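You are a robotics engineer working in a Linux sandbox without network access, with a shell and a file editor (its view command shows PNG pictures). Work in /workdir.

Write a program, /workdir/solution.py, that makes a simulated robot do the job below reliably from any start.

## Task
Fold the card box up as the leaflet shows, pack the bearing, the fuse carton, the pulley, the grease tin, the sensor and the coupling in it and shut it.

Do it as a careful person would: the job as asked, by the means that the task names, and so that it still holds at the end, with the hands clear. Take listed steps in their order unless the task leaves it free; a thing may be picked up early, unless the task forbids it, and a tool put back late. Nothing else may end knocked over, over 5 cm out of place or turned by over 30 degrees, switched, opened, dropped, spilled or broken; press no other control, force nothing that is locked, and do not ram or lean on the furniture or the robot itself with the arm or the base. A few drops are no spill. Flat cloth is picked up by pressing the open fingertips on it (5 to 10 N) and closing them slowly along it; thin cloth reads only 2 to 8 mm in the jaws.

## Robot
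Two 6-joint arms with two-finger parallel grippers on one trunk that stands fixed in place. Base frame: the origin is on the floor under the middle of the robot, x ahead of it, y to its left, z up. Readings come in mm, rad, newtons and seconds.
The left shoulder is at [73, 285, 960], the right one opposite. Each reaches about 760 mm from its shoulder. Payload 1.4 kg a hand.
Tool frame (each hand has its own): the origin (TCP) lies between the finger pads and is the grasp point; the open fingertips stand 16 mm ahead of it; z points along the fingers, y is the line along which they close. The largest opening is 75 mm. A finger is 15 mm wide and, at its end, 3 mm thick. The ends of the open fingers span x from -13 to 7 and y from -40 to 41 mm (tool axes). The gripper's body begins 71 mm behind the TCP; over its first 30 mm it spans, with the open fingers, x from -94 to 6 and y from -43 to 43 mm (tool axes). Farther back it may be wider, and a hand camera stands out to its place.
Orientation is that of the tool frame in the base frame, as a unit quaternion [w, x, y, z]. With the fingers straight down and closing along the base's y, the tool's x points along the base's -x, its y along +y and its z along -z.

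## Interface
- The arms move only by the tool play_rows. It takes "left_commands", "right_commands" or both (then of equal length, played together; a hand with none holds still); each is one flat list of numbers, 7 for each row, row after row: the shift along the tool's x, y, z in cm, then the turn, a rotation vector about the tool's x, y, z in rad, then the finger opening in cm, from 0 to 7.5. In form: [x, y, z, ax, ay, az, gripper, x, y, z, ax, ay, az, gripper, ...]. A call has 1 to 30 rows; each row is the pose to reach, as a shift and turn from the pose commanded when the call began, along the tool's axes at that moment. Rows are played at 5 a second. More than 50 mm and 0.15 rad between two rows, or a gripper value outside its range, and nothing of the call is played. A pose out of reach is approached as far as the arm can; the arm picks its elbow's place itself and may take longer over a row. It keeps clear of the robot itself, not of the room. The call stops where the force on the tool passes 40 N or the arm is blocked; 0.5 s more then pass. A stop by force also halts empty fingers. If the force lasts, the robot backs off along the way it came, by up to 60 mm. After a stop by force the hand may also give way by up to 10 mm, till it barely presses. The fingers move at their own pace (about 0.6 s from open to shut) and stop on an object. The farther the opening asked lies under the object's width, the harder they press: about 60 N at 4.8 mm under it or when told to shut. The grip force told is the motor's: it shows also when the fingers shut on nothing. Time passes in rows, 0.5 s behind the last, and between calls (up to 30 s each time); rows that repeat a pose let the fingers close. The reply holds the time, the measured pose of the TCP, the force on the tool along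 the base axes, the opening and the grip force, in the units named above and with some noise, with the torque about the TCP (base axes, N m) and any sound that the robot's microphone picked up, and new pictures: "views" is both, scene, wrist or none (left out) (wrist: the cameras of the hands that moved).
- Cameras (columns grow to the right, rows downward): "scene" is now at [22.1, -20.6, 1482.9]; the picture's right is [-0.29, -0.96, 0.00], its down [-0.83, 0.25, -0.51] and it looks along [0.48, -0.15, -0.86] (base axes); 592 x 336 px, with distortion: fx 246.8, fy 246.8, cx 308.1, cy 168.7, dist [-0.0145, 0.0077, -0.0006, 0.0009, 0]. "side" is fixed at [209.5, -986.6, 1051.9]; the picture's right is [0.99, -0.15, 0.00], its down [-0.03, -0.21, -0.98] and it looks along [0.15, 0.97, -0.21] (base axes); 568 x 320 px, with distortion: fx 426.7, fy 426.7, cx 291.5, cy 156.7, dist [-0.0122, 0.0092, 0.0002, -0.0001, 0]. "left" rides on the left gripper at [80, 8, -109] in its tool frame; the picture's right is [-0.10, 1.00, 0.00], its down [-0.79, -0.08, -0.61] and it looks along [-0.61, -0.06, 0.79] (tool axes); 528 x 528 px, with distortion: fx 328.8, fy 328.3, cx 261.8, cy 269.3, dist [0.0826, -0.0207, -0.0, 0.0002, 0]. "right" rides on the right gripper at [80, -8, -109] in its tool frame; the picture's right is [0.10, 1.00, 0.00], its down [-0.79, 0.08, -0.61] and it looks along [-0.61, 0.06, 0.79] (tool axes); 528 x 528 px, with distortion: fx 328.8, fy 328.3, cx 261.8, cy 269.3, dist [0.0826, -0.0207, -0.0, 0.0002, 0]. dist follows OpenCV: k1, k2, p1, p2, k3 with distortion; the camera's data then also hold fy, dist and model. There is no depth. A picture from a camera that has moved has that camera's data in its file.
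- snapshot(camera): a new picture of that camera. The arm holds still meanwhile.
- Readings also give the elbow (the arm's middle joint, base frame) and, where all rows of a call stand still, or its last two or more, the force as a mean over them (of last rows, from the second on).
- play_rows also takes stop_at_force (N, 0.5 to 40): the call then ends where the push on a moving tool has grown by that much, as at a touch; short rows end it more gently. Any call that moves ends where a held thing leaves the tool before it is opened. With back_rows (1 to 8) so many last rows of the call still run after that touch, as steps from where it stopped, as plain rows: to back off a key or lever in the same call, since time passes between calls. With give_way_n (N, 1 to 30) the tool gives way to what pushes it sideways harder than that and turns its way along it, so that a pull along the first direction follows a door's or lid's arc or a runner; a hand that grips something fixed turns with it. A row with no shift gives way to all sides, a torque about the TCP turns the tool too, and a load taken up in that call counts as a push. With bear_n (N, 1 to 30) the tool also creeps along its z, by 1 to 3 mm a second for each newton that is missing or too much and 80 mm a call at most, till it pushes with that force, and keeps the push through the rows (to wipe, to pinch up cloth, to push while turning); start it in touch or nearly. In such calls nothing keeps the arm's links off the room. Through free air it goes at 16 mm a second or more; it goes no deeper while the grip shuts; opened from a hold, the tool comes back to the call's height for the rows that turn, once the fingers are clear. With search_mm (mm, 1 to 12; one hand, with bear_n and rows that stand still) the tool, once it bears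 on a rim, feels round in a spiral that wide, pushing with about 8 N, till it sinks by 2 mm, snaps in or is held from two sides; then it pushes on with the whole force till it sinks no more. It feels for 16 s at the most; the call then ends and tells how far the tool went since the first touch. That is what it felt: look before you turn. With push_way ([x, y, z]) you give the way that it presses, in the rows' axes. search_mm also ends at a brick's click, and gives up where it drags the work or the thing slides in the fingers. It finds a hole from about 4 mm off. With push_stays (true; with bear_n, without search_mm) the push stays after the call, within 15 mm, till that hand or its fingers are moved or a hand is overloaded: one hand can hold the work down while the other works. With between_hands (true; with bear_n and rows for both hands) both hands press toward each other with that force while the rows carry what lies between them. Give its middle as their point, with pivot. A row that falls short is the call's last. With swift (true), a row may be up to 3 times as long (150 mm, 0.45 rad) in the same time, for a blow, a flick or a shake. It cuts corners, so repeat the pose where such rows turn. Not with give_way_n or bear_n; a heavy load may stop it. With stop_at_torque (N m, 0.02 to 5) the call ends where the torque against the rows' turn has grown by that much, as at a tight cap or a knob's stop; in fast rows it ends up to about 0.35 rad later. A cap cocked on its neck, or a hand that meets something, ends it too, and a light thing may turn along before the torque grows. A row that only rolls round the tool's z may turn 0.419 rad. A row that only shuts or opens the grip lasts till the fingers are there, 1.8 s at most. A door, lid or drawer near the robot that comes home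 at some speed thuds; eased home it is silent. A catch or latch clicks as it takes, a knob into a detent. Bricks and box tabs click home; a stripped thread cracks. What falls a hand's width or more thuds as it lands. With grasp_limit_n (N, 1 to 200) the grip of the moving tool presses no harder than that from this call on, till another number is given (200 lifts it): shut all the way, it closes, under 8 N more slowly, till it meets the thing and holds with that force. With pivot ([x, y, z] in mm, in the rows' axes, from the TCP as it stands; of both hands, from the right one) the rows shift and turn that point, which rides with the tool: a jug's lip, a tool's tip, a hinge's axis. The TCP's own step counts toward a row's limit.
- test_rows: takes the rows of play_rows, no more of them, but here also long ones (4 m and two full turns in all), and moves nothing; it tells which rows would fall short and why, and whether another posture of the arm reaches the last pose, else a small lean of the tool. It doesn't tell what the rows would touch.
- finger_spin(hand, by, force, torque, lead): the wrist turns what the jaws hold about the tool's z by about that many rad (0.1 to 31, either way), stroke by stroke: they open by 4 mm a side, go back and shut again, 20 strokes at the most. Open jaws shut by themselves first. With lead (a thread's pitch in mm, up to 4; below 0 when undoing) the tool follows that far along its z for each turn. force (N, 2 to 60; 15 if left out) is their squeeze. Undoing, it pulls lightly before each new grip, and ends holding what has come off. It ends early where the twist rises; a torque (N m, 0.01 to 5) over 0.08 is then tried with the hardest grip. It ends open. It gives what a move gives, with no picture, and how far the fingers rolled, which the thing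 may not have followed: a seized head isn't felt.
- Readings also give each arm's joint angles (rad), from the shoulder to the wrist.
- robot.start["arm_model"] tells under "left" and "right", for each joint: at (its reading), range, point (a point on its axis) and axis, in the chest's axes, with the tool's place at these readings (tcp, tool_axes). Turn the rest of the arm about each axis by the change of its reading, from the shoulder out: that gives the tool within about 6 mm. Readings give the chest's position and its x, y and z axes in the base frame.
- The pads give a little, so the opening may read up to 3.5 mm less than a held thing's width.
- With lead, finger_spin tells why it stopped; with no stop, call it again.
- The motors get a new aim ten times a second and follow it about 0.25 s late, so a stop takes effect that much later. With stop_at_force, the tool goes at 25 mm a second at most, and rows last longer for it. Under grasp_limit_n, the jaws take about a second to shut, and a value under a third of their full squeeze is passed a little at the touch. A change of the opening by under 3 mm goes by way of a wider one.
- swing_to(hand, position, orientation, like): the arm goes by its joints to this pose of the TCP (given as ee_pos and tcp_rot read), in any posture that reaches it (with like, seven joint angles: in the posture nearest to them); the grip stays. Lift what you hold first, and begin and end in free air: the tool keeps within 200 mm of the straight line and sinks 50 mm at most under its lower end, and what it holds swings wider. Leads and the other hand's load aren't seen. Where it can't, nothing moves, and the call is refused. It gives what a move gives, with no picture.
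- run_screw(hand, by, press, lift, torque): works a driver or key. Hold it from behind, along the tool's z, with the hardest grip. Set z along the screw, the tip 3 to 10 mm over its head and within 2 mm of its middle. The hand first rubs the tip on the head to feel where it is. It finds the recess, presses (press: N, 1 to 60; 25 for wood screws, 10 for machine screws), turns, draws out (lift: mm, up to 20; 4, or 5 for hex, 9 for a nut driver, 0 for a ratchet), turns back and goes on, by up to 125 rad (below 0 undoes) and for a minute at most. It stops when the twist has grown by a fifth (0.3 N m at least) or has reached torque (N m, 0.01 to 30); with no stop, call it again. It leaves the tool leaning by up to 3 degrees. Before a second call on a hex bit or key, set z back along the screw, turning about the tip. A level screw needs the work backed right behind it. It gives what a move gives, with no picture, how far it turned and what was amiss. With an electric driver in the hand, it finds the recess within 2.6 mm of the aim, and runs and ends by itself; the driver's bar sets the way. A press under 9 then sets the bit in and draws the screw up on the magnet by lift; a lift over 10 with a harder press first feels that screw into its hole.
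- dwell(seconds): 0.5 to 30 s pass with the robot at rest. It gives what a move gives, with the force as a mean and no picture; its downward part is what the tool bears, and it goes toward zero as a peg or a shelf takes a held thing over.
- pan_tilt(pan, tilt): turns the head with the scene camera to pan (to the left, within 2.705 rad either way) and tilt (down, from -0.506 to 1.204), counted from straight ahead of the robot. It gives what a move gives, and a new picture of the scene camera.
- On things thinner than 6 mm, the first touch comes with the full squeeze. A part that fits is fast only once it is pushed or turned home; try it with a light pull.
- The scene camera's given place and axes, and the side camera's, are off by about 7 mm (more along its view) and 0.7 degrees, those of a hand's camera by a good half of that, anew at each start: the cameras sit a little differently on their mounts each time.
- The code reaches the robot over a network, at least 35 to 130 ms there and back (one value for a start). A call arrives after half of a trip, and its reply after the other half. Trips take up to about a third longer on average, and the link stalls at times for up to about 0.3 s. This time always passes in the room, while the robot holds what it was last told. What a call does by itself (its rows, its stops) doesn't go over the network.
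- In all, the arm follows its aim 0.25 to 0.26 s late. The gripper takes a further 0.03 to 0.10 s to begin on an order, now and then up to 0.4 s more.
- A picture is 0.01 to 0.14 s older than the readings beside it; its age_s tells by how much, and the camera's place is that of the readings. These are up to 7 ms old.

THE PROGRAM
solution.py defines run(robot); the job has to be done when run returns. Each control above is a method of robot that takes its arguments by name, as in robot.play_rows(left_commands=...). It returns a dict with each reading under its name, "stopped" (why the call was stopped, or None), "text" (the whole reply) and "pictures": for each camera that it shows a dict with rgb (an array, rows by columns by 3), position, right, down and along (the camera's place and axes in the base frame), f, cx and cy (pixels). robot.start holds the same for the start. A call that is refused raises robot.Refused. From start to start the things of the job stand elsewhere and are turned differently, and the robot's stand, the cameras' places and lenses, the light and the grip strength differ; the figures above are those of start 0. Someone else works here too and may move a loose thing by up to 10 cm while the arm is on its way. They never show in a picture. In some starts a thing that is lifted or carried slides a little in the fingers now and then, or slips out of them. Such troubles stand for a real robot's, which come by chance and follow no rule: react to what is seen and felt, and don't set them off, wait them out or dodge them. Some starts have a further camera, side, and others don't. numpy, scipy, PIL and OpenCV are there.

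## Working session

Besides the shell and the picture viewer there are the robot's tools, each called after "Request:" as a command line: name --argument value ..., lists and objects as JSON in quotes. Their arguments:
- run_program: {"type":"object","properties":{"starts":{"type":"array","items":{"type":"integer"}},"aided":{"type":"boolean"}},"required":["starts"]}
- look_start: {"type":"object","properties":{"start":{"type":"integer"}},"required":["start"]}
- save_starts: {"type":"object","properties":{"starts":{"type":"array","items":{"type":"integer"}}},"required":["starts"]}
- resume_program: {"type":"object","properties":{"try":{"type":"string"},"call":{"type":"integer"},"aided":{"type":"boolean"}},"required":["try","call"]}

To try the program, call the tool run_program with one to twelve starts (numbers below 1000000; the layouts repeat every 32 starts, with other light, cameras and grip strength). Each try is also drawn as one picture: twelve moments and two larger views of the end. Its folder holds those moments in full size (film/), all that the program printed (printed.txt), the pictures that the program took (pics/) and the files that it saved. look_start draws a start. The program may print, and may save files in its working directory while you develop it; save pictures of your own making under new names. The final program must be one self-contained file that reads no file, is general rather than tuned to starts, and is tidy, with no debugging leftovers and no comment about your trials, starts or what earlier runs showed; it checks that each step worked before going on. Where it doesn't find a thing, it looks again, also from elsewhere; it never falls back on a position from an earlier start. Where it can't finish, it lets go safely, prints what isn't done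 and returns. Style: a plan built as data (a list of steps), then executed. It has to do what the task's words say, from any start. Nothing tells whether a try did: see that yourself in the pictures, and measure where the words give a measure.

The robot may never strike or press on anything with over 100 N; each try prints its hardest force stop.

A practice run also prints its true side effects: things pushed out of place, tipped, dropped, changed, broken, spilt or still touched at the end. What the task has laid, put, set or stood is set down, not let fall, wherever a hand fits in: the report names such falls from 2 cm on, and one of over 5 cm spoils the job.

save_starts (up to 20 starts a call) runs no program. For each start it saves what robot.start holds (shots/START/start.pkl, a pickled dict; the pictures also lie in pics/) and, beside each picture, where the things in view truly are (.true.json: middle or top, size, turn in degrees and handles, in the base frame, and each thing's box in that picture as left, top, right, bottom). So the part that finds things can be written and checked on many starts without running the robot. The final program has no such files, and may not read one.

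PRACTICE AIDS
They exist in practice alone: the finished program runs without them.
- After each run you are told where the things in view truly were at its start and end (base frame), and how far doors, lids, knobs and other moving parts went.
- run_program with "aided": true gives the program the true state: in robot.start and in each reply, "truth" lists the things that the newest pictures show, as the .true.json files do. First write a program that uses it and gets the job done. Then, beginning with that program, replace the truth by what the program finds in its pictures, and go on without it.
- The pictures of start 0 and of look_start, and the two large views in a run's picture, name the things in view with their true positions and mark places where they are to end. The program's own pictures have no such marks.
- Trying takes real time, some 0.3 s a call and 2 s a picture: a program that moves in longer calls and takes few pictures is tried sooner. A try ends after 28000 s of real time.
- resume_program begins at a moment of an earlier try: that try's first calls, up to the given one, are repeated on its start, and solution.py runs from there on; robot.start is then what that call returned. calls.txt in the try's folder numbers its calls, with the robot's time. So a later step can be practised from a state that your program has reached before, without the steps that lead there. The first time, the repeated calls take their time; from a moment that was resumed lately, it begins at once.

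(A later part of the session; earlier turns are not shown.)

```bash
cd /workdir; cat src/d_see.py src/e_things.py
```

```text
# ---------------------------------------------------------------------------------------------
# Seeing. One state holds what is known of the arms' true geometry, of the cameras' mounts, and of
# the box's place and folds. It is fitted to the card's edges in each picture.
# ---------------------------------------------------------------------------------------------
OFFSET = {'left': slice(0, 6), 'right': slice(17, 23)}      # of the joints' readings
STAND = {'left': slice(6, 11), 'right': slice(23, 28)}      # shift and tilt of an arm's foot
MOUNT = {'left': slice(11, 17), 'right': slice(28, 34), 'scene': slice(34, 40)}
RIG, PLACE, ANGLE, SHAKE = slice(0, 40), slice(40, 43), slice(43, 57), slice(57, 63)
ARM_MEAN = [-.004, .009, .003, .044, -.007, 0, 8, 3, -3.5, -.003, -.023] + [0] * 6
ARM_SPREAD = [.012, .012, .012, .045, .025, .07, 10, 7, 4, .008, .008] + [5] * 3 + [.007] * 3
PLAY = vec(.0035, .001, .0005, .001, .0015, .001)   # backlash of each joint (rad)
SAG = vec(0, 1.7e-5, 0, 8.6e-5, 12e-5, 0)           # unread bending for each mm of lever of the hand's weight (rad)
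HAND_MASS = vec(-15, 0, -110)
FINGER_CORNERS = np.array([[6.5, -39.3, 16.0], [6.5, 39.3, 16.0]])     # of the open hand, as its camera sees them


def _edge_points():
    """Points along the panels' outlines: panel, whether on a crease, place and direction."""
    rows = []

    def add(panel, crease, *corners):
        for a, b in zip(corners, corners[1:]):
            a, b = vec(*a, CARD / 2), vec(*b, CARD / 2)
            n = max(1, int(np.linalg.norm(b - a) / 6))
            rows.extend((NAMES.index(panel), crease, *(a + (b - a) * (i + .5) / n), *unit(b - a)) for i in range(n))

    for name, (_, _, _, outline) in PANELS.items():
        for a, b in zip(outline, outline[1:] + outline[:1]):
            creases = [fold for fold, (parent, point, axis, _) in PANELS.items() if parent and name in (fold, parent)
                       and all(abs(np.cross(vec(*p, 0) - vec(*point, 0), axis)[2]) < .1 for p in (a, b))]
            if name == 'inner' and not creases and a[1] == b[1]:
                add(name, False, (-30, a[1]), (30, a[1]))
            elif name in creases or not creases:
                add(name, bool(creases), a, b)
    add('inner', False, *TABS)
    add('inner', False, *mirrored(TABS))
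    rows = np.array(rows)
    return rows[:, 0].astype(int), rows[:, 1] > 0, rows[:, 2:5], rows[:, 5:]


def _faces(outline):
    """The planes that bound a panel, as normal and distance; padded to nine."""
    corners = vec(*np.transpose(outline), 0)
    normals = unit(np.cross(np.roll(corners, -1, 0) - corners, EZ))
    return np.vstack([np.c_[normals, dot(normals, corners)], [0, 0, -1, 0], *[[0, 0, 1, CARD]] * (8 - len(outline))])


EDGE_PANEL, EDGE_CREASE, EDGE_POINT, EDGE_ALONG = _edge_points()
FACES = np.array([_faces(outline) for *_, outline in PANELS.values()])
MOVED_BY = np.array([[name in carried_by(fold) for fold in FOLDS] for name in NAMES])
PARENTS = [NAMES.index(PANELS[fold][0]) for fold in FOLDS]
HINGE_POINT, HINGE_AXIS = np.array([[(*PANELS[fold][1], CARD / 2), PANELS[fold][2]] for fold in FOLDS]).swapaxes(0, 1)
Edges = namedtuple('Edges', 'panel p along across half on_card')


def panel_arrays(angles):
    return [np.array(part) for part in zip(*panel_poses(angles).values())]


def cast(eye, points, R, t):
    """How far from the eye the rays toward some points meet the card (box frame); inf where they miss it."""
    normals = FACES[..., :3] @ inv(R)
    room = FACES[..., 3] + dot(normals, (t - eye)[:, None])
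    slope = (unit(points - eye) @ normals.reshape(-1, 3).T).reshape(len(points), *room.shape) + 1e-9
    depth = room / slope
    enter, leave = np.where(slope < 0, depth, 0).max(-1), np.where(slope > 0, depth, np.inf).min(-1)
    return np.where(enter < leave, enter, np.inf).min(-1)


def contours(eye, angles, panels=NAMES):
    """The edges of the card that show from a place (box frame): middle of each, half its width, and what lies behind it."""
    R, t = panel_arrays(angles)
    some = np.isin(EDGE_PANEL, [NAMES.index(name) for name in panels])
    panel, crease = EDGE_PANEL[some], EDGE_CREASE[some]
    p, along, up = apply(R[panel], EDGE_POINT[some]) + t[panel], apply(R[panel], EDGE_ALONG[some]), R[panel, :, 2]
    ray, out, distance = unit(p - eye), np.cross(along, up), np.linalg.norm(p - eye, axis=1)
    across = unit(np.cross(ray, along) + 1e-9)
    across *= col(np.where(dot(across, out) < 0, -1, 1))
    half = CARD / 2 * np.where(crease, 1, abs(dot(up, across)))
    first, second = (cast(eye, p + across * col(half + beyond), R, t) - distance for beyond in (.4, 3.5))
    flutes = (dot(out, ray) < 0) & ~crease
    shown = (first > -3) & (second > 6) & (abs(dot(ray, along)) < .95)
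    return Edges(*(part[shown] for part in (panel, p + across * col(half * ~flutes), along, across, half * flutes, second < np.inf)))


def fold_slopes(edges, gain, angles):
    """How the edges shift in a picture with each fold."""
    R, t = (part[PARENTS] for part in panel_arrays(angles))
    return MOVED_BY[edges.panel] * dot(gain[:, None], np.cross(apply(R, HINGE_AXIS), edges.p[:, None] - apply(R, HINGE_POINT) - t))


class Picture:
    """One picture, with its colours taken relative to the grey table, and with the arms masked."""

    def __init__(self, camera, data, arms):
        self.camera, arm = camera, arms.get(camera)
        self.joints, self.slack = (arm.q.copy(), arm.slack) if arm else (None, None)
        self.R = Rotation.from_matrix(np.array([data['right'], data['down'], data['along']]).T).as_matrix()
        self.t = np.array(data['position'], float)
        self.K = np.array([[data['f'], 0, data['cx']], [0, data.get('fy', data['f']), data['cy']], [0, 0, 1]])
        self.dist = np.array(data.get('dist', np.zeros(5)), float)
        rgb = cv2.GaussianBlur(data['rgb'].astype(np.float32), (0, 0), .6) + 2
        white = rgb[490:520, 200:330].mean((0, 1)) / .27 if arm else np.median(rgb[::4, ::4], (0, 1))
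        self.rgb = rgb / white
        grey, warm = self.rgb.mean(2), self.rgb[..., 0] - self.rgb[..., 2]
        self.card = np.clip((cv2.blur(warm, (2, 2)) / grey - .12) / .16, 0, 1)
        robot, dark = self.covered(arms.values()), np.uint8((grey < .42) & (self.card < .2))
        rim = cv2.morphologyEx(dark, cv2.MORPH_OPEN, np.ones((3, 3))) & cv2.dilate(robot, np.ones((25, 25) if arm else (9, 9)))
        self.hidden = robot | cv2.dilate(rim, np.ones((3, 3)))
        self.layers = np.dstack([grey, 2 * warm, self.card, 1 - self.hidden]).astype(np.float32)

    def covered(self, arms):
        """The pixels that the arms and their slab take up."""
        rows, columns = self.card.shape
        rays = unit(self.rays(np.stack(grid(np.arange(1.5, columns, 4), np.arange(1.5, rows, 4)), 1))) @ self.R.T
        balls = np.vstack([body(arm.kin, arm.q, arm.width) if arm.hand == self.camera else arm.body(arm.q, arm.width) for arm in arms])
        distance = np.linalg.norm(balls[:, :3] - self.t, axis=1)
        balls, distance = balls[distance > balls[:, 3] + 30], distance[distance > balls[:, 3] + 30]
        hit = (np.float32(rays) @ np.float32(balls[:, :3] - self.t).T > np.sqrt(distance ** 2 - balls[:, 3] ** 2)).any(1)
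        depths = np.sort((np.array(PLATE)[:, None] - self.t) / (rays + 1e-9), 0)
        hit |= np.maximum(depths[0].max(1), 0) < depths[1].min(1)
        return cv2.resize(np.uint8(hit.reshape(columns // 4, -1).T), (columns, rows), interpolation=cv2.INTER_NEAREST)

    def pixels(self, points):
        """Where points given in the camera's axes show."""
        x, y = np.moveaxis(points[..., :2] / np.maximum(points[..., 2:], 1e-3), -1, 0)
        r2 = np.minimum(x * x + y * y, 3.0)
        k1, k2, p1, p2, k3 = self.dist
        d = 1 + r2 * (k1 + r2 * (k2 + r2 * k3))
        return vec(x * d + 2 * p1 * x * y + p2 * (r2 + 2 * x * x), y * d + p1 * (r2 + 2 * y * y) + 2 * p2 * x * y) * np.diag(self.K)[:2] + self.K[:2, 2]

    def rays(self, uv):
        xy = cv2.undistortPoints(np.array(uv, float).reshape(1, -1, 2), self.K, self.dist).reshape(-1, 2)
        return np.c_[xy, np.ones(len(xy))]

    def profile(self, uv, normal, step, half, on_card, shifts):
        """How much each edge, shifted along its normal, looks like an edge of card; and whether it is in view there."""
        def band(*offsets):
            lines = [uv[:, None] + normal[:, None] * col(shifts + col(offset)) + k * step[:, None] for offset in offsets for k in (-1, 0, 1)]
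            return np.mean([sample(self.layers, line) for line in lines], 0)

        def differ(a, b):
            return np.hypot(a[..., 0] - b[..., 0], a[..., 1] - b[..., 1]) / (a[..., 0] + b[..., 0] + .1)

        inner, middle, outer = band(-half - 2), band(-.6 * half, .6 * half), band(half + 2)
        shown = np.minimum(inner[..., 3], outer[..., 3]) > .9
        likely = np.maximum(inner[..., 2], middle[..., 2]) * np.where(on_card[:, None], outer[..., 2], 1.1 - outer[..., 2])
        return np.sqrt(differ(inner, middle) * differ(outer, middle)) * likely * shown, shown


def sample(image, uv):
    """The image's values at a table of pixels; 0 outside it."""
    return cv2.remap(image, np.float32(np.clip(uv, -9, 9999)), None, cv2.INTER_LINEAR)


def evidence(response):
    """Edge responses brought to between 0 and 1."""
    return response ** 2 / (response ** 2 + .045 ** 2)


class World:
    def __init__(self, kin):
        self.kin, self.random, self.locked = kin, np.random.default_rng(0), []
        self.x = np.r_[ARM_MEAN * 2, np.zeros(29)]
        self.P = np.diag(np.square(ARM_SPREAD * 2 + [7.] * 3 + [.012] * 3 + [20, 20, .1] + [1e-3] * 20))

    def box(self, x=None):
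        a, b, yaw = (self.x if x is None else x)[PLACE]
        return about(EZ, yaw), vec(a, b, TABLE)

    def angles(self, x=None):
        return dict(zip(FOLDS, np.degrees((self.x if x is None else x)[ANGLE])))

    @property
    def pose(self):
        """The box's place and turn (degrees)."""
        return vec(*self.x[PLACE][:2], np.degrees(wrap(self.x[PLACE][2])))

    @pose.setter
    def pose(self, pose):
        self.x[PLACE] = *pose[:2], np.radians(pose[2])

    def assume(self, **angles):
        for fold, angle in angles.items():
            self.x[ANGLE][FOLDS.index(fold)] = np.radians(angle)

    def forget(self, part, spread):
        self.P[part, :] = self.P[:, part] = 0
        self.P[part, part] = np.diag(np.square(spread))

    def doubt(self, shift, spread, **spreads):
        """Allow for the box having moved by so many mm, and its folds by so many degrees."""
        self.forget(PLACE, [shift, shift, shift / 170])
        self.forget(ANGLE, np.radians([.02 if fold in self.locked else spreads.get(fold, spread) for fold in FOLDS]))

    def spread(self, fold):
        return np.degrees(np.sqrt(np.diag(self.P)[ANGLE][FOLDS.index(fold)]))

    def stand(self, hand, x=None):
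        """The shift and turn from an arm as it is read to the arm as it stands."""
        stand, foot = (self.x if x is None else x)[STAND[hand]], self.kin[hand].foot
        R = turn(vec(*stand[3:], 0))
        return foot + stand[:3] - R @ foot, R

    def bias(self, hand, q, x=None):
        """True joint angles less the ones read."""
        return (self.x if x is None else x)[OFFSET[hand]] - SAG * self.kin[hand].levers(q, HAND_MASS)[..., 2]

    def tool(self, hand, q, slack, x=None):
        (t, Q), (p, R) = self.stand(hand, x), self.kin[hand].forward(q + self.bias(hand, q, x) - PLAY * slack)
        return p @ Q.T + t, Q @ R

    def camera(self, pic, x=None):
        x = self.x if x is None else x
        mount, shake = x[MOUNT[pic.camera]], x[SHAKE]
        R, t = pic.R @ turn(mount[3:]), pic.t + pic.R @ mount[:3]
        if pic.camera in HANDS:
            (p0, R0), (p1, R1) = self.kin[pic.camera].forward(pic.joints), self.tool(pic.camera, pic.joints, pic.slack, x)
            R, t = R1 @ R0.T @ R, p1 + R1 @ R0.T @ (t - p0)
        return turn(shake[3:]) @ R, t + shake[:3]

    def view(self, pic, x=None):
        """The camera's axes and place in the box frame."""
        (Rc, tc), (Rb, tb) = self.camera(pic, x), self.box(x)
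        return Rb.T @ Rc, (tc - tb) @ Rb

    def twists(self, pic, x):
        """How the camera shifts and turns in the box frame with each part of the state."""
        R, t = self.view(pic, x)
        out = np.zeros((6, len(x)))
        for part in (PLACE, SHAKE, *(parts[pic.camera] for parts in (MOUNT, OFFSET, STAND) if pic.camera in parts)):
            for i in np.arange(len(x))[part][np.diag(self.P)[part] > 1e-11]:
                R2, t2 = self.view(pic, x + 1e-5 * (np.arange(len(x)) == i))
                out[:, i] = np.r_[t2 - t, (R2 @ R.T)[[2, 0, 1], [1, 2, 0]]] / 1e-5
        return out

    @staticmethod
    def measure(pic, R, eye, edges, shifts):
        """The edges that lie in the picture, the pixels they shift by for each mm, and their profiles."""
        uv = pic.pixels((edges.p - eye) @ R)
        inside = ((uv > 0) & (uv < pic.card.shape[::-1])).all(1) & ((edges.p - eye) @ R[:, 2] > 30)
        edges, uv = Edges(*(part[inside] for part in edges)), uv[inside]
        if not len(uv):
            return edges, np.zeros((0, 3)), np.zeros((0, len(shifts))), np.zeros((0, len(shifts)), bool)
        slopes = np.stack([pic.pixels((edges.p + .1 * axis - eye) @ R) - uv for axis in np.eye(3)], -1) * 10
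        step = apply(slopes, edges.along)
        normal = unit(step[:, ::-1] * [1, -1])
        normal *= col(np.sign(dot(normal, apply(slopes, edges.across))))
        gain = apply(inv(slopes), normal)
        return edges, gain, *pic.profile(uv, normal, 2.3 * step, edges.half * dot(gain, edges.across), edges.on_card, shifts)

    def solve(self, x, J, misses, sigma):
        """The state that best explains some measurements and what was known before, and its covariance."""
        known, d = np.linalg.inv(self.P), np.zeros(len(x))
        for soft in (6, 3, 2, 1.3, 1.3, 1.3):
            weight = 1 / sigma ** 2 / (1 + ((misses - J @ d) / sigma / soft) ** 2)
            H = known + J.T @ (J * col(weight))
            d = np.linalg.solve(H, J.T @ (weight * misses) + known @ (self.x - x))
        return x + d, np.linalg.inv(H)

    def consensus(self, J, root, scores, shifts):
        """The shifts of all edges, drawn together from the state's doubt, that the picture bears out best."""
        modes, sizes, _ = np.linalg.svd(J @ root, full_matrices=False)
        modes = (modes * sizes)[:, :max(1, (sizes > .7 * np.sqrt(len(J))).sum())]
        mean, spread, rows = np.zeros(modes.shape[1]), np.eye(modes.shape[1]), np.arange(len(J))
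        for _ in range(9):
            blur = np.clip(.25 * np.linalg.norm(modes @ spread) / np.sqrt(len(J)), .7, 5) / (shifts[1] - shifts[0])
            table = gaussian_filter1d(maximum_filter1d(scores, 1 + 2 * int(blur), 1), blur, 1)
            draws = mean + self.random.normal(size=(500, len(mean))) @ spread.T
            at = np.clip(np.rint((draws @ modes.T - shifts[0]) / (shifts[1] - shifts[0])).astype(int), 0, len(shifts) - 1)
            best = draws[np.argsort(1.2 * dot(draws, draws) - table[rows, at].sum(1))[:25]]
            mean, spread = best[:8].mean(0), np.linalg.cholesky(.8 * np.cov(best.T).reshape(len(mean), -1) + .2 * spread @ spread.T)
        return modes @ mean

    def fit(self, pic):
        """Fit the state to the edges in a picture. Tells how many of them it showed, and what share was found."""
        self.x[SHAKE] = 0
        self.forget(SHAKE, [.6] * 3 + [.0025] * 3 if pic.camera in HANDS else [1.5] * 3 + [3e-4] * 3)
        x, P, root = self.x.copy(), self.P, np.linalg.cholesky(self.P)
        for share in (1, .25, 0, 0):
            (R, eye), angles = self.view(pic, x), self.angles(x)
            edges, gain, *_ = self.measure(pic, R, eye, contours(eye, angles), np.zeros(1))
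            if len(gain) < 12:
                return 0, 0.
            J = -np.c_[gain, np.cross(edges.p - eye, gain)] @ self.twists(pic, x)
            J[:, ANGLE] = fold_slopes(edges, gain, angles)
            reach = np.clip(3 * share * np.percentile(np.linalg.norm(J @ root, axis=1), 80), 0, 90)
            shifts = np.linspace(-1, 1, 2 * int(min(2 * reach + 7, 70)) + 1) * (reach + 3.5)
            *_, response, shown = self.measure(pic, R, eye, edges, shifts)
            guess = self.consensus(J, share * root, np.where(shown, evidence(response), .3), shifts) if reach > 2 else np.zeros(len(J))
            near = response * (abs(shifts - col(guess)) < 3 + reach / 15)
            peak, rows = np.clip(near.argmax(1), 1, len(shifts) - 2), np.arange(len(J))
            before, top, after = (response[rows, peak + k] for k in (-1, 0, 1))
            found = (top > .03) & (top >= np.maximum(before, after)) & (np.minimum(before, after) > 0)
            misses = shifts[peak] + (shifts[1] - shifts[0]) * (before - after) / (2 * (before + after) - 4 * top - 1e-9)
            sigma = (.6 + .7 * np.linalg.norm(gain, axis=1) + reach / 20) * np.where(edges.on_card, 1.4, 1)
            x, P = self.solve(x, J[found], misses[found], sigma[found])
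        self.x, self.P = x, (P + P.T) / 2
        clear = shown[:, len(shifts) // 2] & ~edges.on_card
        return clear.sum(), (clear & found & (abs(misses) < 1.3 * sigma)).sum() / max(clear.sum(), 1)

    def support(self, pictures, angles, panels):
        """How far some pictures bear out the edges of some panels: for each edge point its panel, weight and evidence."""
        rows = []
        for pic in pictures:
            R, eye = self.view(pic)
            edges, gain, response, shown = self.measure(pic, R, eye, contours(eye, angles, panels), vec(-1, 0, 1) * (1.8 if pic.camera in HANDS else .5))
            rows.append([edges.panel, shown[:, 1] * np.clip(2 * np.linalg.norm(gain, axis=1), 0, 1), evidence(response.max(1))])
        return np.hstack(rows)

    def misfits(self, pictures):
        """The folds whose panels should show in the pictures, but do not."""
        panel, weight, found = self.support(pictures, self.angles(), NAMES)
        return [fold for i, fold in enumerate(FOLDS, 1) if fold not in self.locked and ((found - .45) * weight)[panel == i].sum() < -1.5]

    def scan(self, pictures, fold):
        """Look for a fold's angle all over its range."""
        angles, scores = self.angles(), []
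        choices = np.arange(-30 if fold[:3] in ('ear', 'win', 'tuc') else 0, 125, 2.5)
        for angle in choices:
            _, weight, found = self.support(pictures, {**angles, fold: angle}, carried_by(fold))
            scores.append((found - .45) @ weight)
        scores = gaussian_filter1d(np.array(scores), .7) - np.abs(choices - angles[fold]) / 15
        self.assume(**{fold: choices[scores.argmax()]})

    def ground(self, pic, xs, ys, height):
        """The pixels at which a level grid of points shows."""
        R, t = self.camera(pic)
        return pic.pixels((vec(xs[:, None], ys, TABLE + height) - t) @ R)

    def locate(self, pic, yaws):
        """Find the box anywhere on the table by its silhouette. Tells what share of it matches."""
        xs, ys, eye = np.arange(-150, 1050, 5.), np.arange(-650, 950, 5.), self.camera(pic)[1] - TABLE * EZ
        seen = sample(np.float32((2 * pic.card - 1) * (1 - pic.hidden)), self.ground(pic, xs, ys, 0))
        corners = [vec(*np.transpose(PANELS[name][3]), CARD / 2) @ R.T + t for name, (R, t) in panel_poses(self.angles()).items()]
        middle, best = vec(*self.pose[:2], 0), (-np.inf,)
        for yaw in yaws:
            shape = np.zeros((160, 160), np.uint8)
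            for points in corners:
                rays = points @ rz(yaw).T + middle - eye
                cv2.fillPoly(shape, [np.int32(((eye - middle - rays * eye[2] / rays[:, 2:])[:, 1::-1] / 5 + 80) * 16)], 1, shift=4)
            _, score, _, at = cv2.minMaxLoc(cv2.matchTemplate(seen, 2 * np.float32(shape) - cv2.dilate(shape, np.ones((9, 9))), cv2.TM_CCORR))
            best = max(best, (score / cv2.dilate(shape, np.ones((9, 9))).sum(), xs[at[1] + 80], ys[at[0] + 80], yaw))
        self.pose = best[1:]
        return best[0]

    def fit_fingers(self, pictures):
        """Fit a hand camera's mount to where the open fingertips show in some of its pictures."""
        pic, (p, R) = pictures[0], self.kin[pictures[0].camera].forward(pictures[0].joints)
        brightest = np.max([picture.rgb.max(2) for picture in pictures], 0)

        def expected(x):
            mount = x[MOUNT[pic.camera]]
            return pic.pixels((FINGER_CORNERS @ R.T + p - pic.t - pic.R @ mount[:3]) @ pic.R @ turn(mount[3:])).ravel()

        found = []
        for u, v in np.rint(expected(self.x)).astype(int).reshape(2, 2):
            patch = brightest[v - 45:v + 70, u - 60:u + 60]
            labels = cv2.connectedComponents(np.uint8(patch < (np.percentile(patch[-10:], 15) + np.median(patch[:30])) / 2))[1]
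            rows, columns = np.nonzero(labels == np.bincount(labels[-1], labels[-1] > 0).argmax())
            found += [u - 60 + columns[rows <= rows.min() + 2].mean(), v - 45 + rows.min() - .5]
        x = self.x
        for _ in range(2):
            J = np.transpose([(expected(x + 1e-5 * axis) - expected(x)) / 1e-5 for axis in np.eye(len(x))])
            x, P = self.solve(x, J, found - expected(x), np.full(4, 1.2))
        self.x, self.P = x, (P + P.T) / 2
        return np.abs(found - expected(x)).max()


# ---------------------------------------------------------------------------------------------
# The parts, their tray and the leaflet. A part is found by matching a drawing of it: layers of
# length, width, lower and upper height and colour, which are round where length and width agree.
# ---------------------------------------------------------------------------------------------
STEEL, RED, YELLOW, BLACK = (.8, .8, .8), (.95, .4, .27), (1.05, .85, .14), (.22, .22, .23)
GREEN, ORANGE, BLUE = (.27, .75, .36), (1.2, .62, .25), (.16, .36, .72)
Part = namedtuple('Part', 'length width height slot layers')
PARTS = {
    'bearing': Part(42, 42, 16, (-52, 37), [(42, 42, 0, 16, STEEL), (33, 33, 16, 16, RED), (24.5, 24.5, 16, 16, STEEL)]),
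    'fuse carton': Part(52, 34, 18, (-48, -22), [(52, 34, 0, 18, YELLOW)]),
    'pulley': Part(38, 38, 20, (0, 42), [(38, 38, 0, 13, BLACK), (22, 22, 13, 20, BLACK)]),
    'grease tin': Part(44, 44, 19, (52, 36), [(43, 43, 0, 13, STEEL), (44, 44, 13, 19, GREEN), (20, 20, 19, 19, (.65, .95, .7))]),
    'sensor': Part(52, 28, 18, (48, -24), [(46, 28, 0, 18, ORANGE)]),
    'coupling': Part(30, 30, 22, (0, -20), [(30, 30, 0, 9, BLUE), (29, 29, 9, 13, (.45, .15, .2)), (30, 30, 13, 22, BLUE)]),
}
TRAY_SIZE, TRAY_FLOOR, TRAY_RIM = vec(210, 270), 4., 12.
Sighting = namedtuple('Sighting', 'score foot yaw')


def rim(length, width):
    """The outline of a disc or a rectangle about the origin, anticlockwise."""
    if length == width:
        return length / 2 * vec(cos(np.arange(0, 360, 15)), sin(np.arange(0, 360, 15)), 0)
    return np.array([[1, 1, 0], [-1, 1, 0], [-1, -1, 0], [1, -1, 0]]) * vec(length, width, 0) / 2


def paint(canvas, points, pitch, colour):
    """Fill the hull of some points, given about the middle of a canvas."""
    hull = cv2.convexHull(np.float32(points[:, 1::-1] / pitch + (len(canvas) - 1) / 2))
    return cv2.fillConvexPoly(canvas, np.int32(hull * 16), colour, shift=4)


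def correlate(image, template):
    return cv2.matchTemplate(np.float32(image), np.float32(template), cv2.TM_CCORR)


def tints(rgb, darkness):
    """Colours without their brightness, and with a weight for darkness."""
    red, green, blue = np.moveaxis(rgb, -1, 0)
    grey = (red + green + blue) / 3
    return vec((red - blue) / (grey + .15), .7 * (2 * green - red - blue) / (grey + .15), darkness * np.clip(2.2 - 4 * grey, 0, 1))


def find_part(world, pic, name, near, reach):
    """The best match for a part within reach of a place, on the level of that place."""
    part, pitch, eye = PARTS[name], 1.2 if pic.camera in HANDS else 2.5, world.camera(pic)[1] - near
    n, darkness = int(44 / pitch), .6 * (name == 'pulley')
    steps = np.arange(-int(reach / pitch) - n, int(reach / pitch) + n + 1) * pitch
    uv = world.ground(pic, near[0] + steps, near[1] + steps, near[2] - TABLE + part.height)
    rgb, shown = sample(np.float32(pic.rgb), uv), sample(np.float32(1 - pic.hidden), uv) > .99
    if shown.sum() < 50:
        return Sighting(0., near, 0.)
    ground = np.median(rgb[shown], 0)
    seen, best = (tints(rgb, darkness) - tints(ground, darkness)) * col(shown), Sighting(0., near, 0.)
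    for yaw in [0.] if part.length == part.width else np.arange(0, 180, 4.):
        drawing, mask = np.float32(ground + np.zeros((6 * n + 3, 6 * n + 3, 3))), np.zeros((2 * n + 1, 2 * n + 1), np.uint8)
        for length, width, low, high, colour in part.layers:
            rays = np.vstack([rim(length, width) @ rz(yaw).T + z * EZ for z in (low, high)]) - eye
            points = eye + rays * (part.height - eye[2]) / rays[:, 2:]
            paint(drawing, points, pitch / 3, colour)
            paint(mask, points, pitch, 1)
        drawing = cv2.GaussianBlur(drawing, (0, 0), 3.3 * np.linalg.norm(eye) / pic.K[0, 0] / pitch)[1::3, 1::3]
        mask = cv2.dilate(mask, cv2.getStructuringElement(cv2.MORPH_ELLIPSE, (2 * int(6 / pitch) + 1,) * 2))
        drawing = (tints(drawing, darkness) - tints(ground, darkness)) * col(mask)
        _, score, _, at = cv2.minMaxLoc((2 * correlate(seen, drawing) - correlate(dot(seen, seen), mask)) / np.square(drawing).sum())
        if score > best.score:
            best = Sighting(score, near + vec(steps[at[1] + n], steps[at[0] + n], 0), yaw)
    return best


def find_tray(world, pic, near):
    """The tray, by the step from its grey-blue to the lighter table."""
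    steps, best = np.arange(-330, 331, 5.), Sighting(-np.inf, near, 0.)
    uv = world.ground(pic, near[0] + steps, near[1] + steps, TRAY_RIM / 2)
    rgb, shown = sample(np.float32(pic.rgb), uv) + .01, sample(np.float32(1 - pic.hidden), uv)
    blue = np.clip(12 * np.log(rgb[..., 2] / rgb[..., 0]), -.5, 1) + np.clip(4 * (np.median(rgb[shown > .5]) - rgb.mean(2)), 0, .7)
    for yaw in np.arange(0, 180, 2.):
        inner, tray, outer = (paint(np.zeros((81, 81), np.float32), rim(*TRAY_SIZE + 2 * grown) @ rz(yaw).T, 5, 1) for grown in (-22, -2, 16))
        _, score, _, at = cv2.minMaxLoc(correlate((blue - .6) * shown, 2 * tray - inner - outer) / (tray - inner).sum())
        if score > best.score:
            best = Sighting(score, vec(near[0] + steps[at[1] + 40], near[1] + steps[at[0] + 40], TABLE), yaw)
    return best


def find_leaflet(world, pic, taken):
    """The outline of the ground that the leaflet's drawings cover in a picture, if any; some outlines are known to be no part of it."""
    steps = np.arange(-900, 901, 5.)
    drawn = np.uint8(sample(np.float32(pic.card * (1 - pic.hidden)), world.ground(pic, 600 + steps, 400 + steps, 0)) > .6)
    for outline in taken:
        drawn[cv2.dilate(paint(np.zeros_like(drawn), outline - [600, 400, 0], 5, 1), np.ones((13, 13))) > 0] = 0
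    drawn = cv2.morphologyEx(drawn, cv2.MORPH_OPEN, np.ones((3, 3)))
    labels = cv2.connectedComponents(cv2.dilate(drawn, np.ones((25, 25))))[1] * drawn
    rows, columns = np.nonzero(drawn * (labels == np.bincount(labels.ravel(), drawn.ravel()).argmax()))
    return vec(600 + steps[rows], 400 + steps[columns], 0)


def prism(points, grown, top, yaw=0.):
    """Planes round the hull of some points on the table, and one above them."""
    around = yaw + np.arange(0, 360, 15)
    normals = vec(cos(around), sin(around), 0)
    return np.vstack([np.c_[normals, (points @ normals.T).max(0) + grown], [0, 0, 1, top]])


def prism_gap(balls, planes):
    return ((planes[:, :3] @ inv(balls[..., :3]) - planes[:, 3:]).max(-2) - balls[..., 3]).min(-1)


def part_balls(name):
    """A part as spheres, about the middle of its foot."""
    length, width, height, *_ = PARTS[name]
    if length == width:
        around = np.arange(0, 360, 45)
        return vec(*(length - height) / 2 * np.array([cos(around), sin(around)]), height / 2, height / 2)
    x, y = grid(np.linspace(-1, 1, 4) * (length - height * .8) / 2, np.linspace(-1, 1, 3) * (width - height * .8) / 2)
    return vec(x, y, height / 2, height / 2)
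```

```bash
cd /workdir; cat src/f_move.py src/g_cell.py
```

```text
# ---------------------------------------------------------------------------------------------
# Moving the arms
# ---------------------------------------------------------------------------------------------
FRICTION = vec(.004, .013, .008, .009, .009, .009)   # how far each joint trails its command (rad)
STIFFNESS = vec(80, 80, 80, 10, 10, 10) * 1000       # N mm / rad
LAG = 138.                                           # mm between command and tool at which the arm counts as blocked
Way = namedtuple('Way', 'p R grip force folds pace', defaults=(np.zeros(3), {}, 25.))
Way.__doc__ = """A waypoint in the box frame: fingertips, tool axes, opening, force to exert, folds by then, mm a row."""


def pick(way, i):
    """Some of the candidates that a waypoint holds side by side."""
    one = lambda a, rank: a[i] if a.ndim > rank else a
    return way._replace(p=one(way.p, 1), R=one(way.R, 2), force=one(way.force, 1))


class Arm:
    """What one arm was told and where it got to. Poses are those of the fingertips, as they truly lie."""

    def __init__(self, hand, world, reading):
        self.hand, self.world, self.kin = hand, world, world.kin[hand]
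        self.read(reading)
        self.told = self.q.copy()       # the commanded joint angles
        self.goal = self.q.copy()       # the joint angles that the command is meant to bring about
        self.lead = np.zeros(6)         # the part of the command that overcomes friction
        self.push = np.zeros(6)         # the part that overcomes a load
        self.trim = np.zeros(6)         # the part that makes good what was left over
        self.grip = self.width

    def read(self, reading):
        get = lambda name: reading[f'{self.hand}_{name}']
        q = np.array(get('joint angles'), float)[self.kin.JOINTS]
        J = self.kin.levers(q, np.zeros(3))
        self.q = q + J @ np.linalg.solve(J.T @ J + 1e4 * np.eye(3), get('ee_pos') - self.kin.forward(q)[0])
        self.width, self.force = float(get('grip_width')), np.array(get('wrist_force'), float)

    @property
    def slack(self):
        return np.tanh((self.told - self.q) / .004)

    def true(self, q, slack=0.0):
        p, R = self.world.tool(self.hand, q, slack)
        return p + R @ TIP, R

    @property
    def pose(self):
        return self.true(self.q, self.slack)

    @property
    def aimed(self):
        return self.true(self.goal, self.lead / FRICTION)

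    def joints(self, p, R):
        """Motor angles that put the fingertips at a pose, and their margin to the joints' ends."""
        t, Q = self.world.stand(self.hand)
        q, margin = self.kin.inverse((p - R @ TIP - t) @ Q, Q.T @ R)
        motor = q - self.world.bias(self.hand, q - self.world.x[OFFSET[self.hand]])
        return motor, np.minimum(margin + .05, self.kin.margin(motor))

    def bend(self, q, force):
        """How far the joints give when the fingertips exert a force."""
        return apply(self.kin.levers(q), force) / STIFFNESS

    def lag(self, q, push):
        """How far the command lies from the tool under a push."""
        return np.linalg.norm(self.kin.forward(q + push)[0] - self.kin.forward(q)[0], axis=-1) + 1e-6

    def body(self, q=None, grip=None):
        q = self.goal if q is None else q
        return placed(body(self.kin, q + self.world.bias(self.hand, q), self.grip if grip is None else grip), *self.world.stand(self.hand))

    def command(self, goal, push):
        """The joint command for the next goal, each joint led by its friction."""
        self.lead = np.clip(self.lead + 12 * (goal + PLAY * self.lead / FRICTION - self.goal), -FRICTION, FRICTION)
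        self.goal, self.push = goal + PLAY * self.lead / FRICTION, push
        return np.clip(self.goal + self.lead + self.trim + push, self.kin.limits[:, 0] + .01, self.kin.limits[:, 1] - .01)

    def rows_needed(self, a, b, shift, angle):
        (p0, R0), (p1, R1) = self.kin.forward(a), self.kin.forward(b)
        return int(max(1, np.ceil(np.linalg.norm(p1 - p0) / shift), np.ceil(np.linalg.norm(rotvec(R0.T @ R1)) / angle)))

    def rows(self, commands):
        """Rows for play_rows from joint commands, each with the opening as its seventh number."""
        p0, R0 = self.kin.forward(self.told)
        out = []
        for command in commands:
            p, R = self.kin.forward(command[:6])
            out += [*(R0.T @ (p - p0) / 10), *rotvec(R0.T @ R), np.clip(command[6] / 10, 0, 7.5)]
        self.told, self.grip = commands[-1][:6], commands[-1][6]
        return [float(v) for v in out]

    def relax(self):
        """Take the measured pose for the commanded one."""
        self.told, self.goal, (self.lead, self.push, self.trim) = self.q.copy(), self.q.copy(), np.zeros((3, 6))


class Cell:
    """The robot at its table: calls, motions, and what is clear of what."""

    def __init__(self, robot):
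        self.robot, self.reply = robot, robot.start
        self.world = World({hand: Kinematics(robot.start, hand) for hand in HANDS})
        self.arms = {hand: Arm(hand, self.world, robot.start) for hand in HANDS}
        self.blocks = {}    # the tray and the leaflet, as prisms
        self.lying = {}     # sightings of the parts outside the box
        self.packed = {}    # sightings of the parts inside it, in the box frame
        self.load = None    # the hand that carries a part
        self.heard = ''

    def call(self, name, **arguments):
        self.reply = getattr(self.robot, name)(**arguments)
        if 'time_s' in self.reply:
            for arm in self.arms.values():
                arm.read(self.reply)
        self.heard += ' '.join(line for line in self.reply['text'].splitlines() if line.startswith('heard'))
        return self.reply

    def wait(self, seconds):
        for left in np.arange(seconds, 0, -30):
            self.call('dwell', seconds=float(np.clip(left, .5, 30)))

    def to_base(self, p, R):
        Rb, tb = self.world.box()
        return p @ Rb.T + tb, Rb @ R

    def to_box(self, p, R):
        Rb, tb = self.world.box()
        return (p - tb) @ Rb, Rb.T @ R

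    def at(self, hand):
        return self.to_box(*self.arms[hand].pose)

    def here(self, hand):
        """The waypoint that a hand was last sent to."""
        return Way(*self.to_box(*self.arms[hand].aimed), self.arms[hand].grip)

    def play(self, tracks, swift=False, **options):
        """Play, for each hand, a list of (joint goal, joint push, opening); all lists equally long."""
        arms = [self.arms[hand] for hand in tracks]
        todo = [np.array([np.r_[arm.command(goal, push), grip] for arm, (goal, push, grip) in zip(arms, row)]) for row in zip(*tracks.values())]
        limits = (125, .39) if swift else (42, .13)
        if swift:
            options['swift'] = True
        for _ in range(40):
            rows = [np.array([np.r_[arm.told, arm.grip] for arm in arms])]
            for row in todo:
                n = max(arm.rows_needed(a[:6], b[:6], *limits) for arm, a, b in zip(arms, rows[-1], row))
                rows += list(np.linspace(rows[-1], row, n + 1)[1:])
            now, todo = np.array(rows[1:31]), rows[31:]
            reply = self.call('play_rows', **options, **{f'{arm.hand}_commands': arm.rows(now[:, i]) for i, arm in enumerate(arms)})
            if reply['stopped'] and 'held thing left' in reply['stopped'] and not self.load:
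                todo = rows[int(re.search(r'row (\d+)', reply['text'])[1]):]
                for arm in self.arms.values():
                    arm.told = arm.q.copy()
            elif reply['stopped'] or 'out of reach' in reply['text']:
                for arm in self.arms.values() if reply['stopped'] else arms:
                    arm.relax()
                raise Trouble(reply['stopped'] or 'a pose was out of reach')
            if not todo:
                break

    def move(self, ways, **options):
        """Lead the fingertips in straight lines through waypoints, given for each hand."""
        tracks = {hand: [] for hand in ways}
        last = {hand: (*self.arms[hand].aimed, self.arms[hand].push, self.arms[hand].grip) for hand in ways}
        for row in zip(*ways.values()):
            new, n = {}, 1
            for hand, way in zip(ways, row):
                arm, (p0, R0, push0, grip0) = self.arms[hand], last[hand]
                p, R = self.to_base(way.p, way.R)
                push = arm.bend(arm.joints(p, R)[0], self.world.box()[0] @ way.force)
                new[hand] = p, R, push, way.grip
                n = max(n, np.linalg.norm(p - p0) / way.pace, np.linalg.norm(rotvec(R0.T @ R)) / .11,
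                        np.abs(push - push0).max() / .07, abs(way.grip - grip0) / 25)
            for t, hand in product(np.linspace(0, 1, int(np.ceil(n)) + 1)[1:], ways):
                (p0, R0, push0, grip0), (p, R, push, grip) = last[hand], new[hand]
                q, margin = self.arms[hand].joints(p0 + t * (p - p0), R0 @ turn(t * rotvec(R0.T @ R)))
                if margin < 0:
                    raise NoWay(f'the {hand} hand cannot reach')
                tracks[hand].append((q, push0 + t * (push - push0), grip0 + t * (grip - grip0)))
            last = new
        self.play(tracks, **options)

    def settle(self, hand):
        """Make good what an arm in free air falls short of its goal."""
        arm = self.arms[hand]
        for _ in range(2):
            if arm.lag(arm.q, arm.goal - arm.q) > 2:
                arm.trim = arm.trim + .8 * np.clip(arm.goal - arm.q, -.03, .03)
                self.play({hand: [(arm.goal - PLAY * arm.lead / FRICTION, arm.push, arm.grip)]})

    def parts(self):
        """Sightings of all parts in the base frame."""
        return {**self.lying, **{name: Sighting(seen.score, self.to_base(seen.foot, rz(0))[0], seen.yaw + self.world.pose[2]) for name, seen in self.packed.items()}}

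    def room(self, balls, spared=0):
        """Clearance of an arm's spheres from the table, the robot's slab and, but for the first few, the things about."""
        upper = balls[..., 2 * len(FINGER):-4, :]
        return np.min([(upper[..., 2] - upper[..., 3]).min(-1) - TABLE, self.things_room(balls[..., spared:, :]), plate_gap(balls)], 0)

    def things_room(self, balls):
        """Clearance of spheres from the tray, the leaflet and the parts that lie about."""
        parts = [[*seen.foot, PARTS[name].length / 2 + 8] for name, seen in self.lying.items()]
        return np.min([gap(balls, np.array([NOTHING, *parts])), *(prism_gap(balls, planes) for planes in self.blocks.values())], 0)

    def card_room(self, balls, folds={}, touching=()):
        """Clearance of an arm's spheres from the card; the fingers may touch the panels named."""
        Rb, tb = self.world.box()
        return card_gap(placed(balls[..., :-4, :], -tb @ Rb, Rb.T), {**self.world.angles(), **folds}, touching, 2 * len(FINGER))

    def solve(self, hand, ways):
        """Joint goals and pushes for each waypoint of many candidates, and the strain on the arm (inf: no go)."""
        arm, Rb = self.arms[hand], self.world.box()[0]
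        p, R, force = (np.array([part + 0 * like for part in parts]) for parts, like in zip(
            zip(*[(way.p, way.R, way.force) for way in ways]), (ways[0].R[..., 0], ways[0].R, ways[0].R[..., 0])))
        q, margin = arm.joints(*self.to_base(p, R))
        push = arm.bend(q, force @ Rb.T)
        margin = np.minimum(margin, arm.kin.inverse(*arm.kin.forward(q + push))[1] + .04).min(0)
        lag = arm.lag(q, push).max(0)
        return q, push, np.where((margin > .06) & (lag < LAG), np.maximum(.06 / np.abs(margin), lag / 90), np.inf)

    def clear(self, hand, ways, q, push, touching, margin=3.):
        """Which of many candidates keep clear of the room and the card at every waypoint."""
        alive = np.arange(q.shape[1])
        for i in np.argsort(np.arange(len(ways)) % 4, kind='stable'):
            balls = self.arms[hand].body(q[i, alive], ways[i].grip)
            alive = alive[(self.room(balls) > 8) & (ways[i].folds is None or self.card_room(balls, ways[i].folds, touching) > margin)]
            if len(alive) and ways[i].force.any():
                alive = alive[plate_gap(body(self.arms[hand].kin, q[i, alive] + push[i, alive], 0)) > 10]
            if not len(alive):
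                break
        return np.isin(np.arange(q.shape[1]), alive)

    def route(self, hand, target, grip, load):
        """Joint angles that lead an arm through free air to the target ones."""
        arm, other = self.arms[hand], self.arms[OTHER[hand]].body()

        def clearance(q):
            balls = arm.body(q, max(grip, arm.width))
            if load is not None:
                balls = np.concatenate([placed(load, arm.true(q)[0] - 8 * EZ, np.eye(3)), balls], -2)
            low = (balls[..., :-4, 2] - balls[..., :-4, 3]).min(-1) - TABLE
            return np.min([self.room(balls), self.card_room(balls), gap(balls, other) - 5, low], 0)

        def lifted(q, height, back):
            p, R = arm.true(q)
            p = vec(*p[:2], max(p[2], TABLE + height)) + back * unit((arm.kin.foot - p) * [1, 1, 0] + 300 * arm.kin.side * EY)
            for tilt in range(0, 60, 10):
                q, margin = arm.joints(p, turn(np.radians(tilt) * unit(np.cross(p - arm.kin.foot, EZ))) @ R)
                if margin > .05:
                    break
            return np.clip(q, arm.kin.limits[:, 0] + .05, arm.kin.limits[:, 1] - .05)

        ends = min(clearance(arm.goal), 14) - 2, min(clearance(target), 14) - 2
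        detours = [[]] + [[lifted(q, height, back) for q in (arm.goal, target)][part]
                          for back in (0, 80) for height in (90, 160, 260) for part in (slice(1, 2), slice(0, 1), slice(0, 2))]
        detours += [[lifted(arm.goal, height, 0), self.parked(hand), lifted(target, height, 0)] for height in (120, 260)]
        for detour in detours:
            stops, track = [arm.goal, *detour, target], []
            for a, b in zip(stops, stops[1:]):
                track += list(np.linspace(a, b, max(arm.rows_needed(a, b, 18, .1), int(np.abs(b - a).max() / .1)) + 1)[1:])
            ramp = 2 * np.arange(len(track))
            if (clearance(np.array(track)) > np.minimum(12, np.minimum(ends[0] + ramp, ends[1] + ramp[::-1]))).all():
                return track
        raise NoWay(f'no free way for the {hand} hand')

    def travel(self, hand, target, grip, load=None):
        """Go through free air, quickly but with a soft start and stop."""
        arm = self.arms[hand]
        track = np.array([arm.goal, *self.route(hand, target, grip, load)])
        t = np.linspace(0, 1, int(np.ceil(len(track) / (2.4 if load is None else 1.4))) + 2)[1:]
        places = (t - .12 * np.sin(2 * np.pi * t)) * (len(track) - 1)
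        goals = np.array([np.interp(places, np.arange(len(track)), joint) for joint in track.T]).T
        arm.trim = np.zeros(6)
        self.play({hand: [(q, np.zeros(6), grip) for q in goals]}, swift=True)

    def joints(self, hand, way):
        return self.arms[hand].joints(*self.to_base(way.p, way.R))[0]

    def reach(self, hand, way):
        self.travel(hand, self.joints(hand, way), way.grip)

    def parked(self, hand):
        side = self.arms[hand].kin.side
        return self.arms[hand].joints(vec(200, 510 * side, 1000), rz(55 * side) @ DOWN)[0]

    def park(self, *hands):
        for hand in hands:
            if np.abs(self.arms[hand].goal - self.parked(hand)).max() > .05:
                self.travel(hand, self.parked(hand), self.arms[hand].grip)

    def slides(self, turning):
        """For a lattice of box poses: how far the box must slide to each round the other things, and the pose before it."""
        x, y, yaw = self.world.pose
        axes = x + 15. * np.arange((290 - x) // 15, (545 - x) // 15), y + 15. * np.arange((-70 - y) // 15, (340 - y) // 15), yaw + np.arange(0, 360 if turning else 1, 7.5)
        poses, index = np.transpose(grid(*axes)), np.arange(np.prod([len(axis) for axis in axes])).reshape([len(axis) for axis in axes])
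        R, t = panel_arrays(self.world.angles())
        points = (apply(R[EDGE_PANEL], EDGE_POINT) + t[EDGE_PANEL])[~EDGE_CREASE][::5]
        room = np.empty(len(poses))
        for some in index.reshape(-1, index.shape[2]).T:
            balls = placed(np.c_[points, 0 * points[:, 0]], vec(*poses[some, :2].T, TABLE), rz(poses[some[0], 2]))
            room[some] = np.minimum(self.things_room(balls), block_gaps(balls[..., :3], *PLATE).min(-1))
        start = np.abs(poses - (x, y, yaw)).sum(1).argmin()
        toll = np.where(room > min(6, room[start] - 1), 1 + np.square(np.maximum(30 - room, 0) / 8), np.inf)
        links = []
        for step in product((-1, 0, 1), repeat=3):
            ahead = np.roll(index, step, (0, 1, 2)).ravel()
            some = np.flatnonzero((abs(poses[ahead, :2] - poses[:, :2]) < 16).all(1) & np.isfinite(toll[ahead]))
            if any(step) and (turning or not step[2]):
                links.append([15 * np.linalg.norm(step) * toll[ahead[some]], some, ahead[some]])
        lengths, *ends = np.hstack(links)
        return poses, room, *dijkstra(coo_matrix((lengths, np.int64(ends)), (len(poses),) * 2), indices=start, return_predecessors=True)
```

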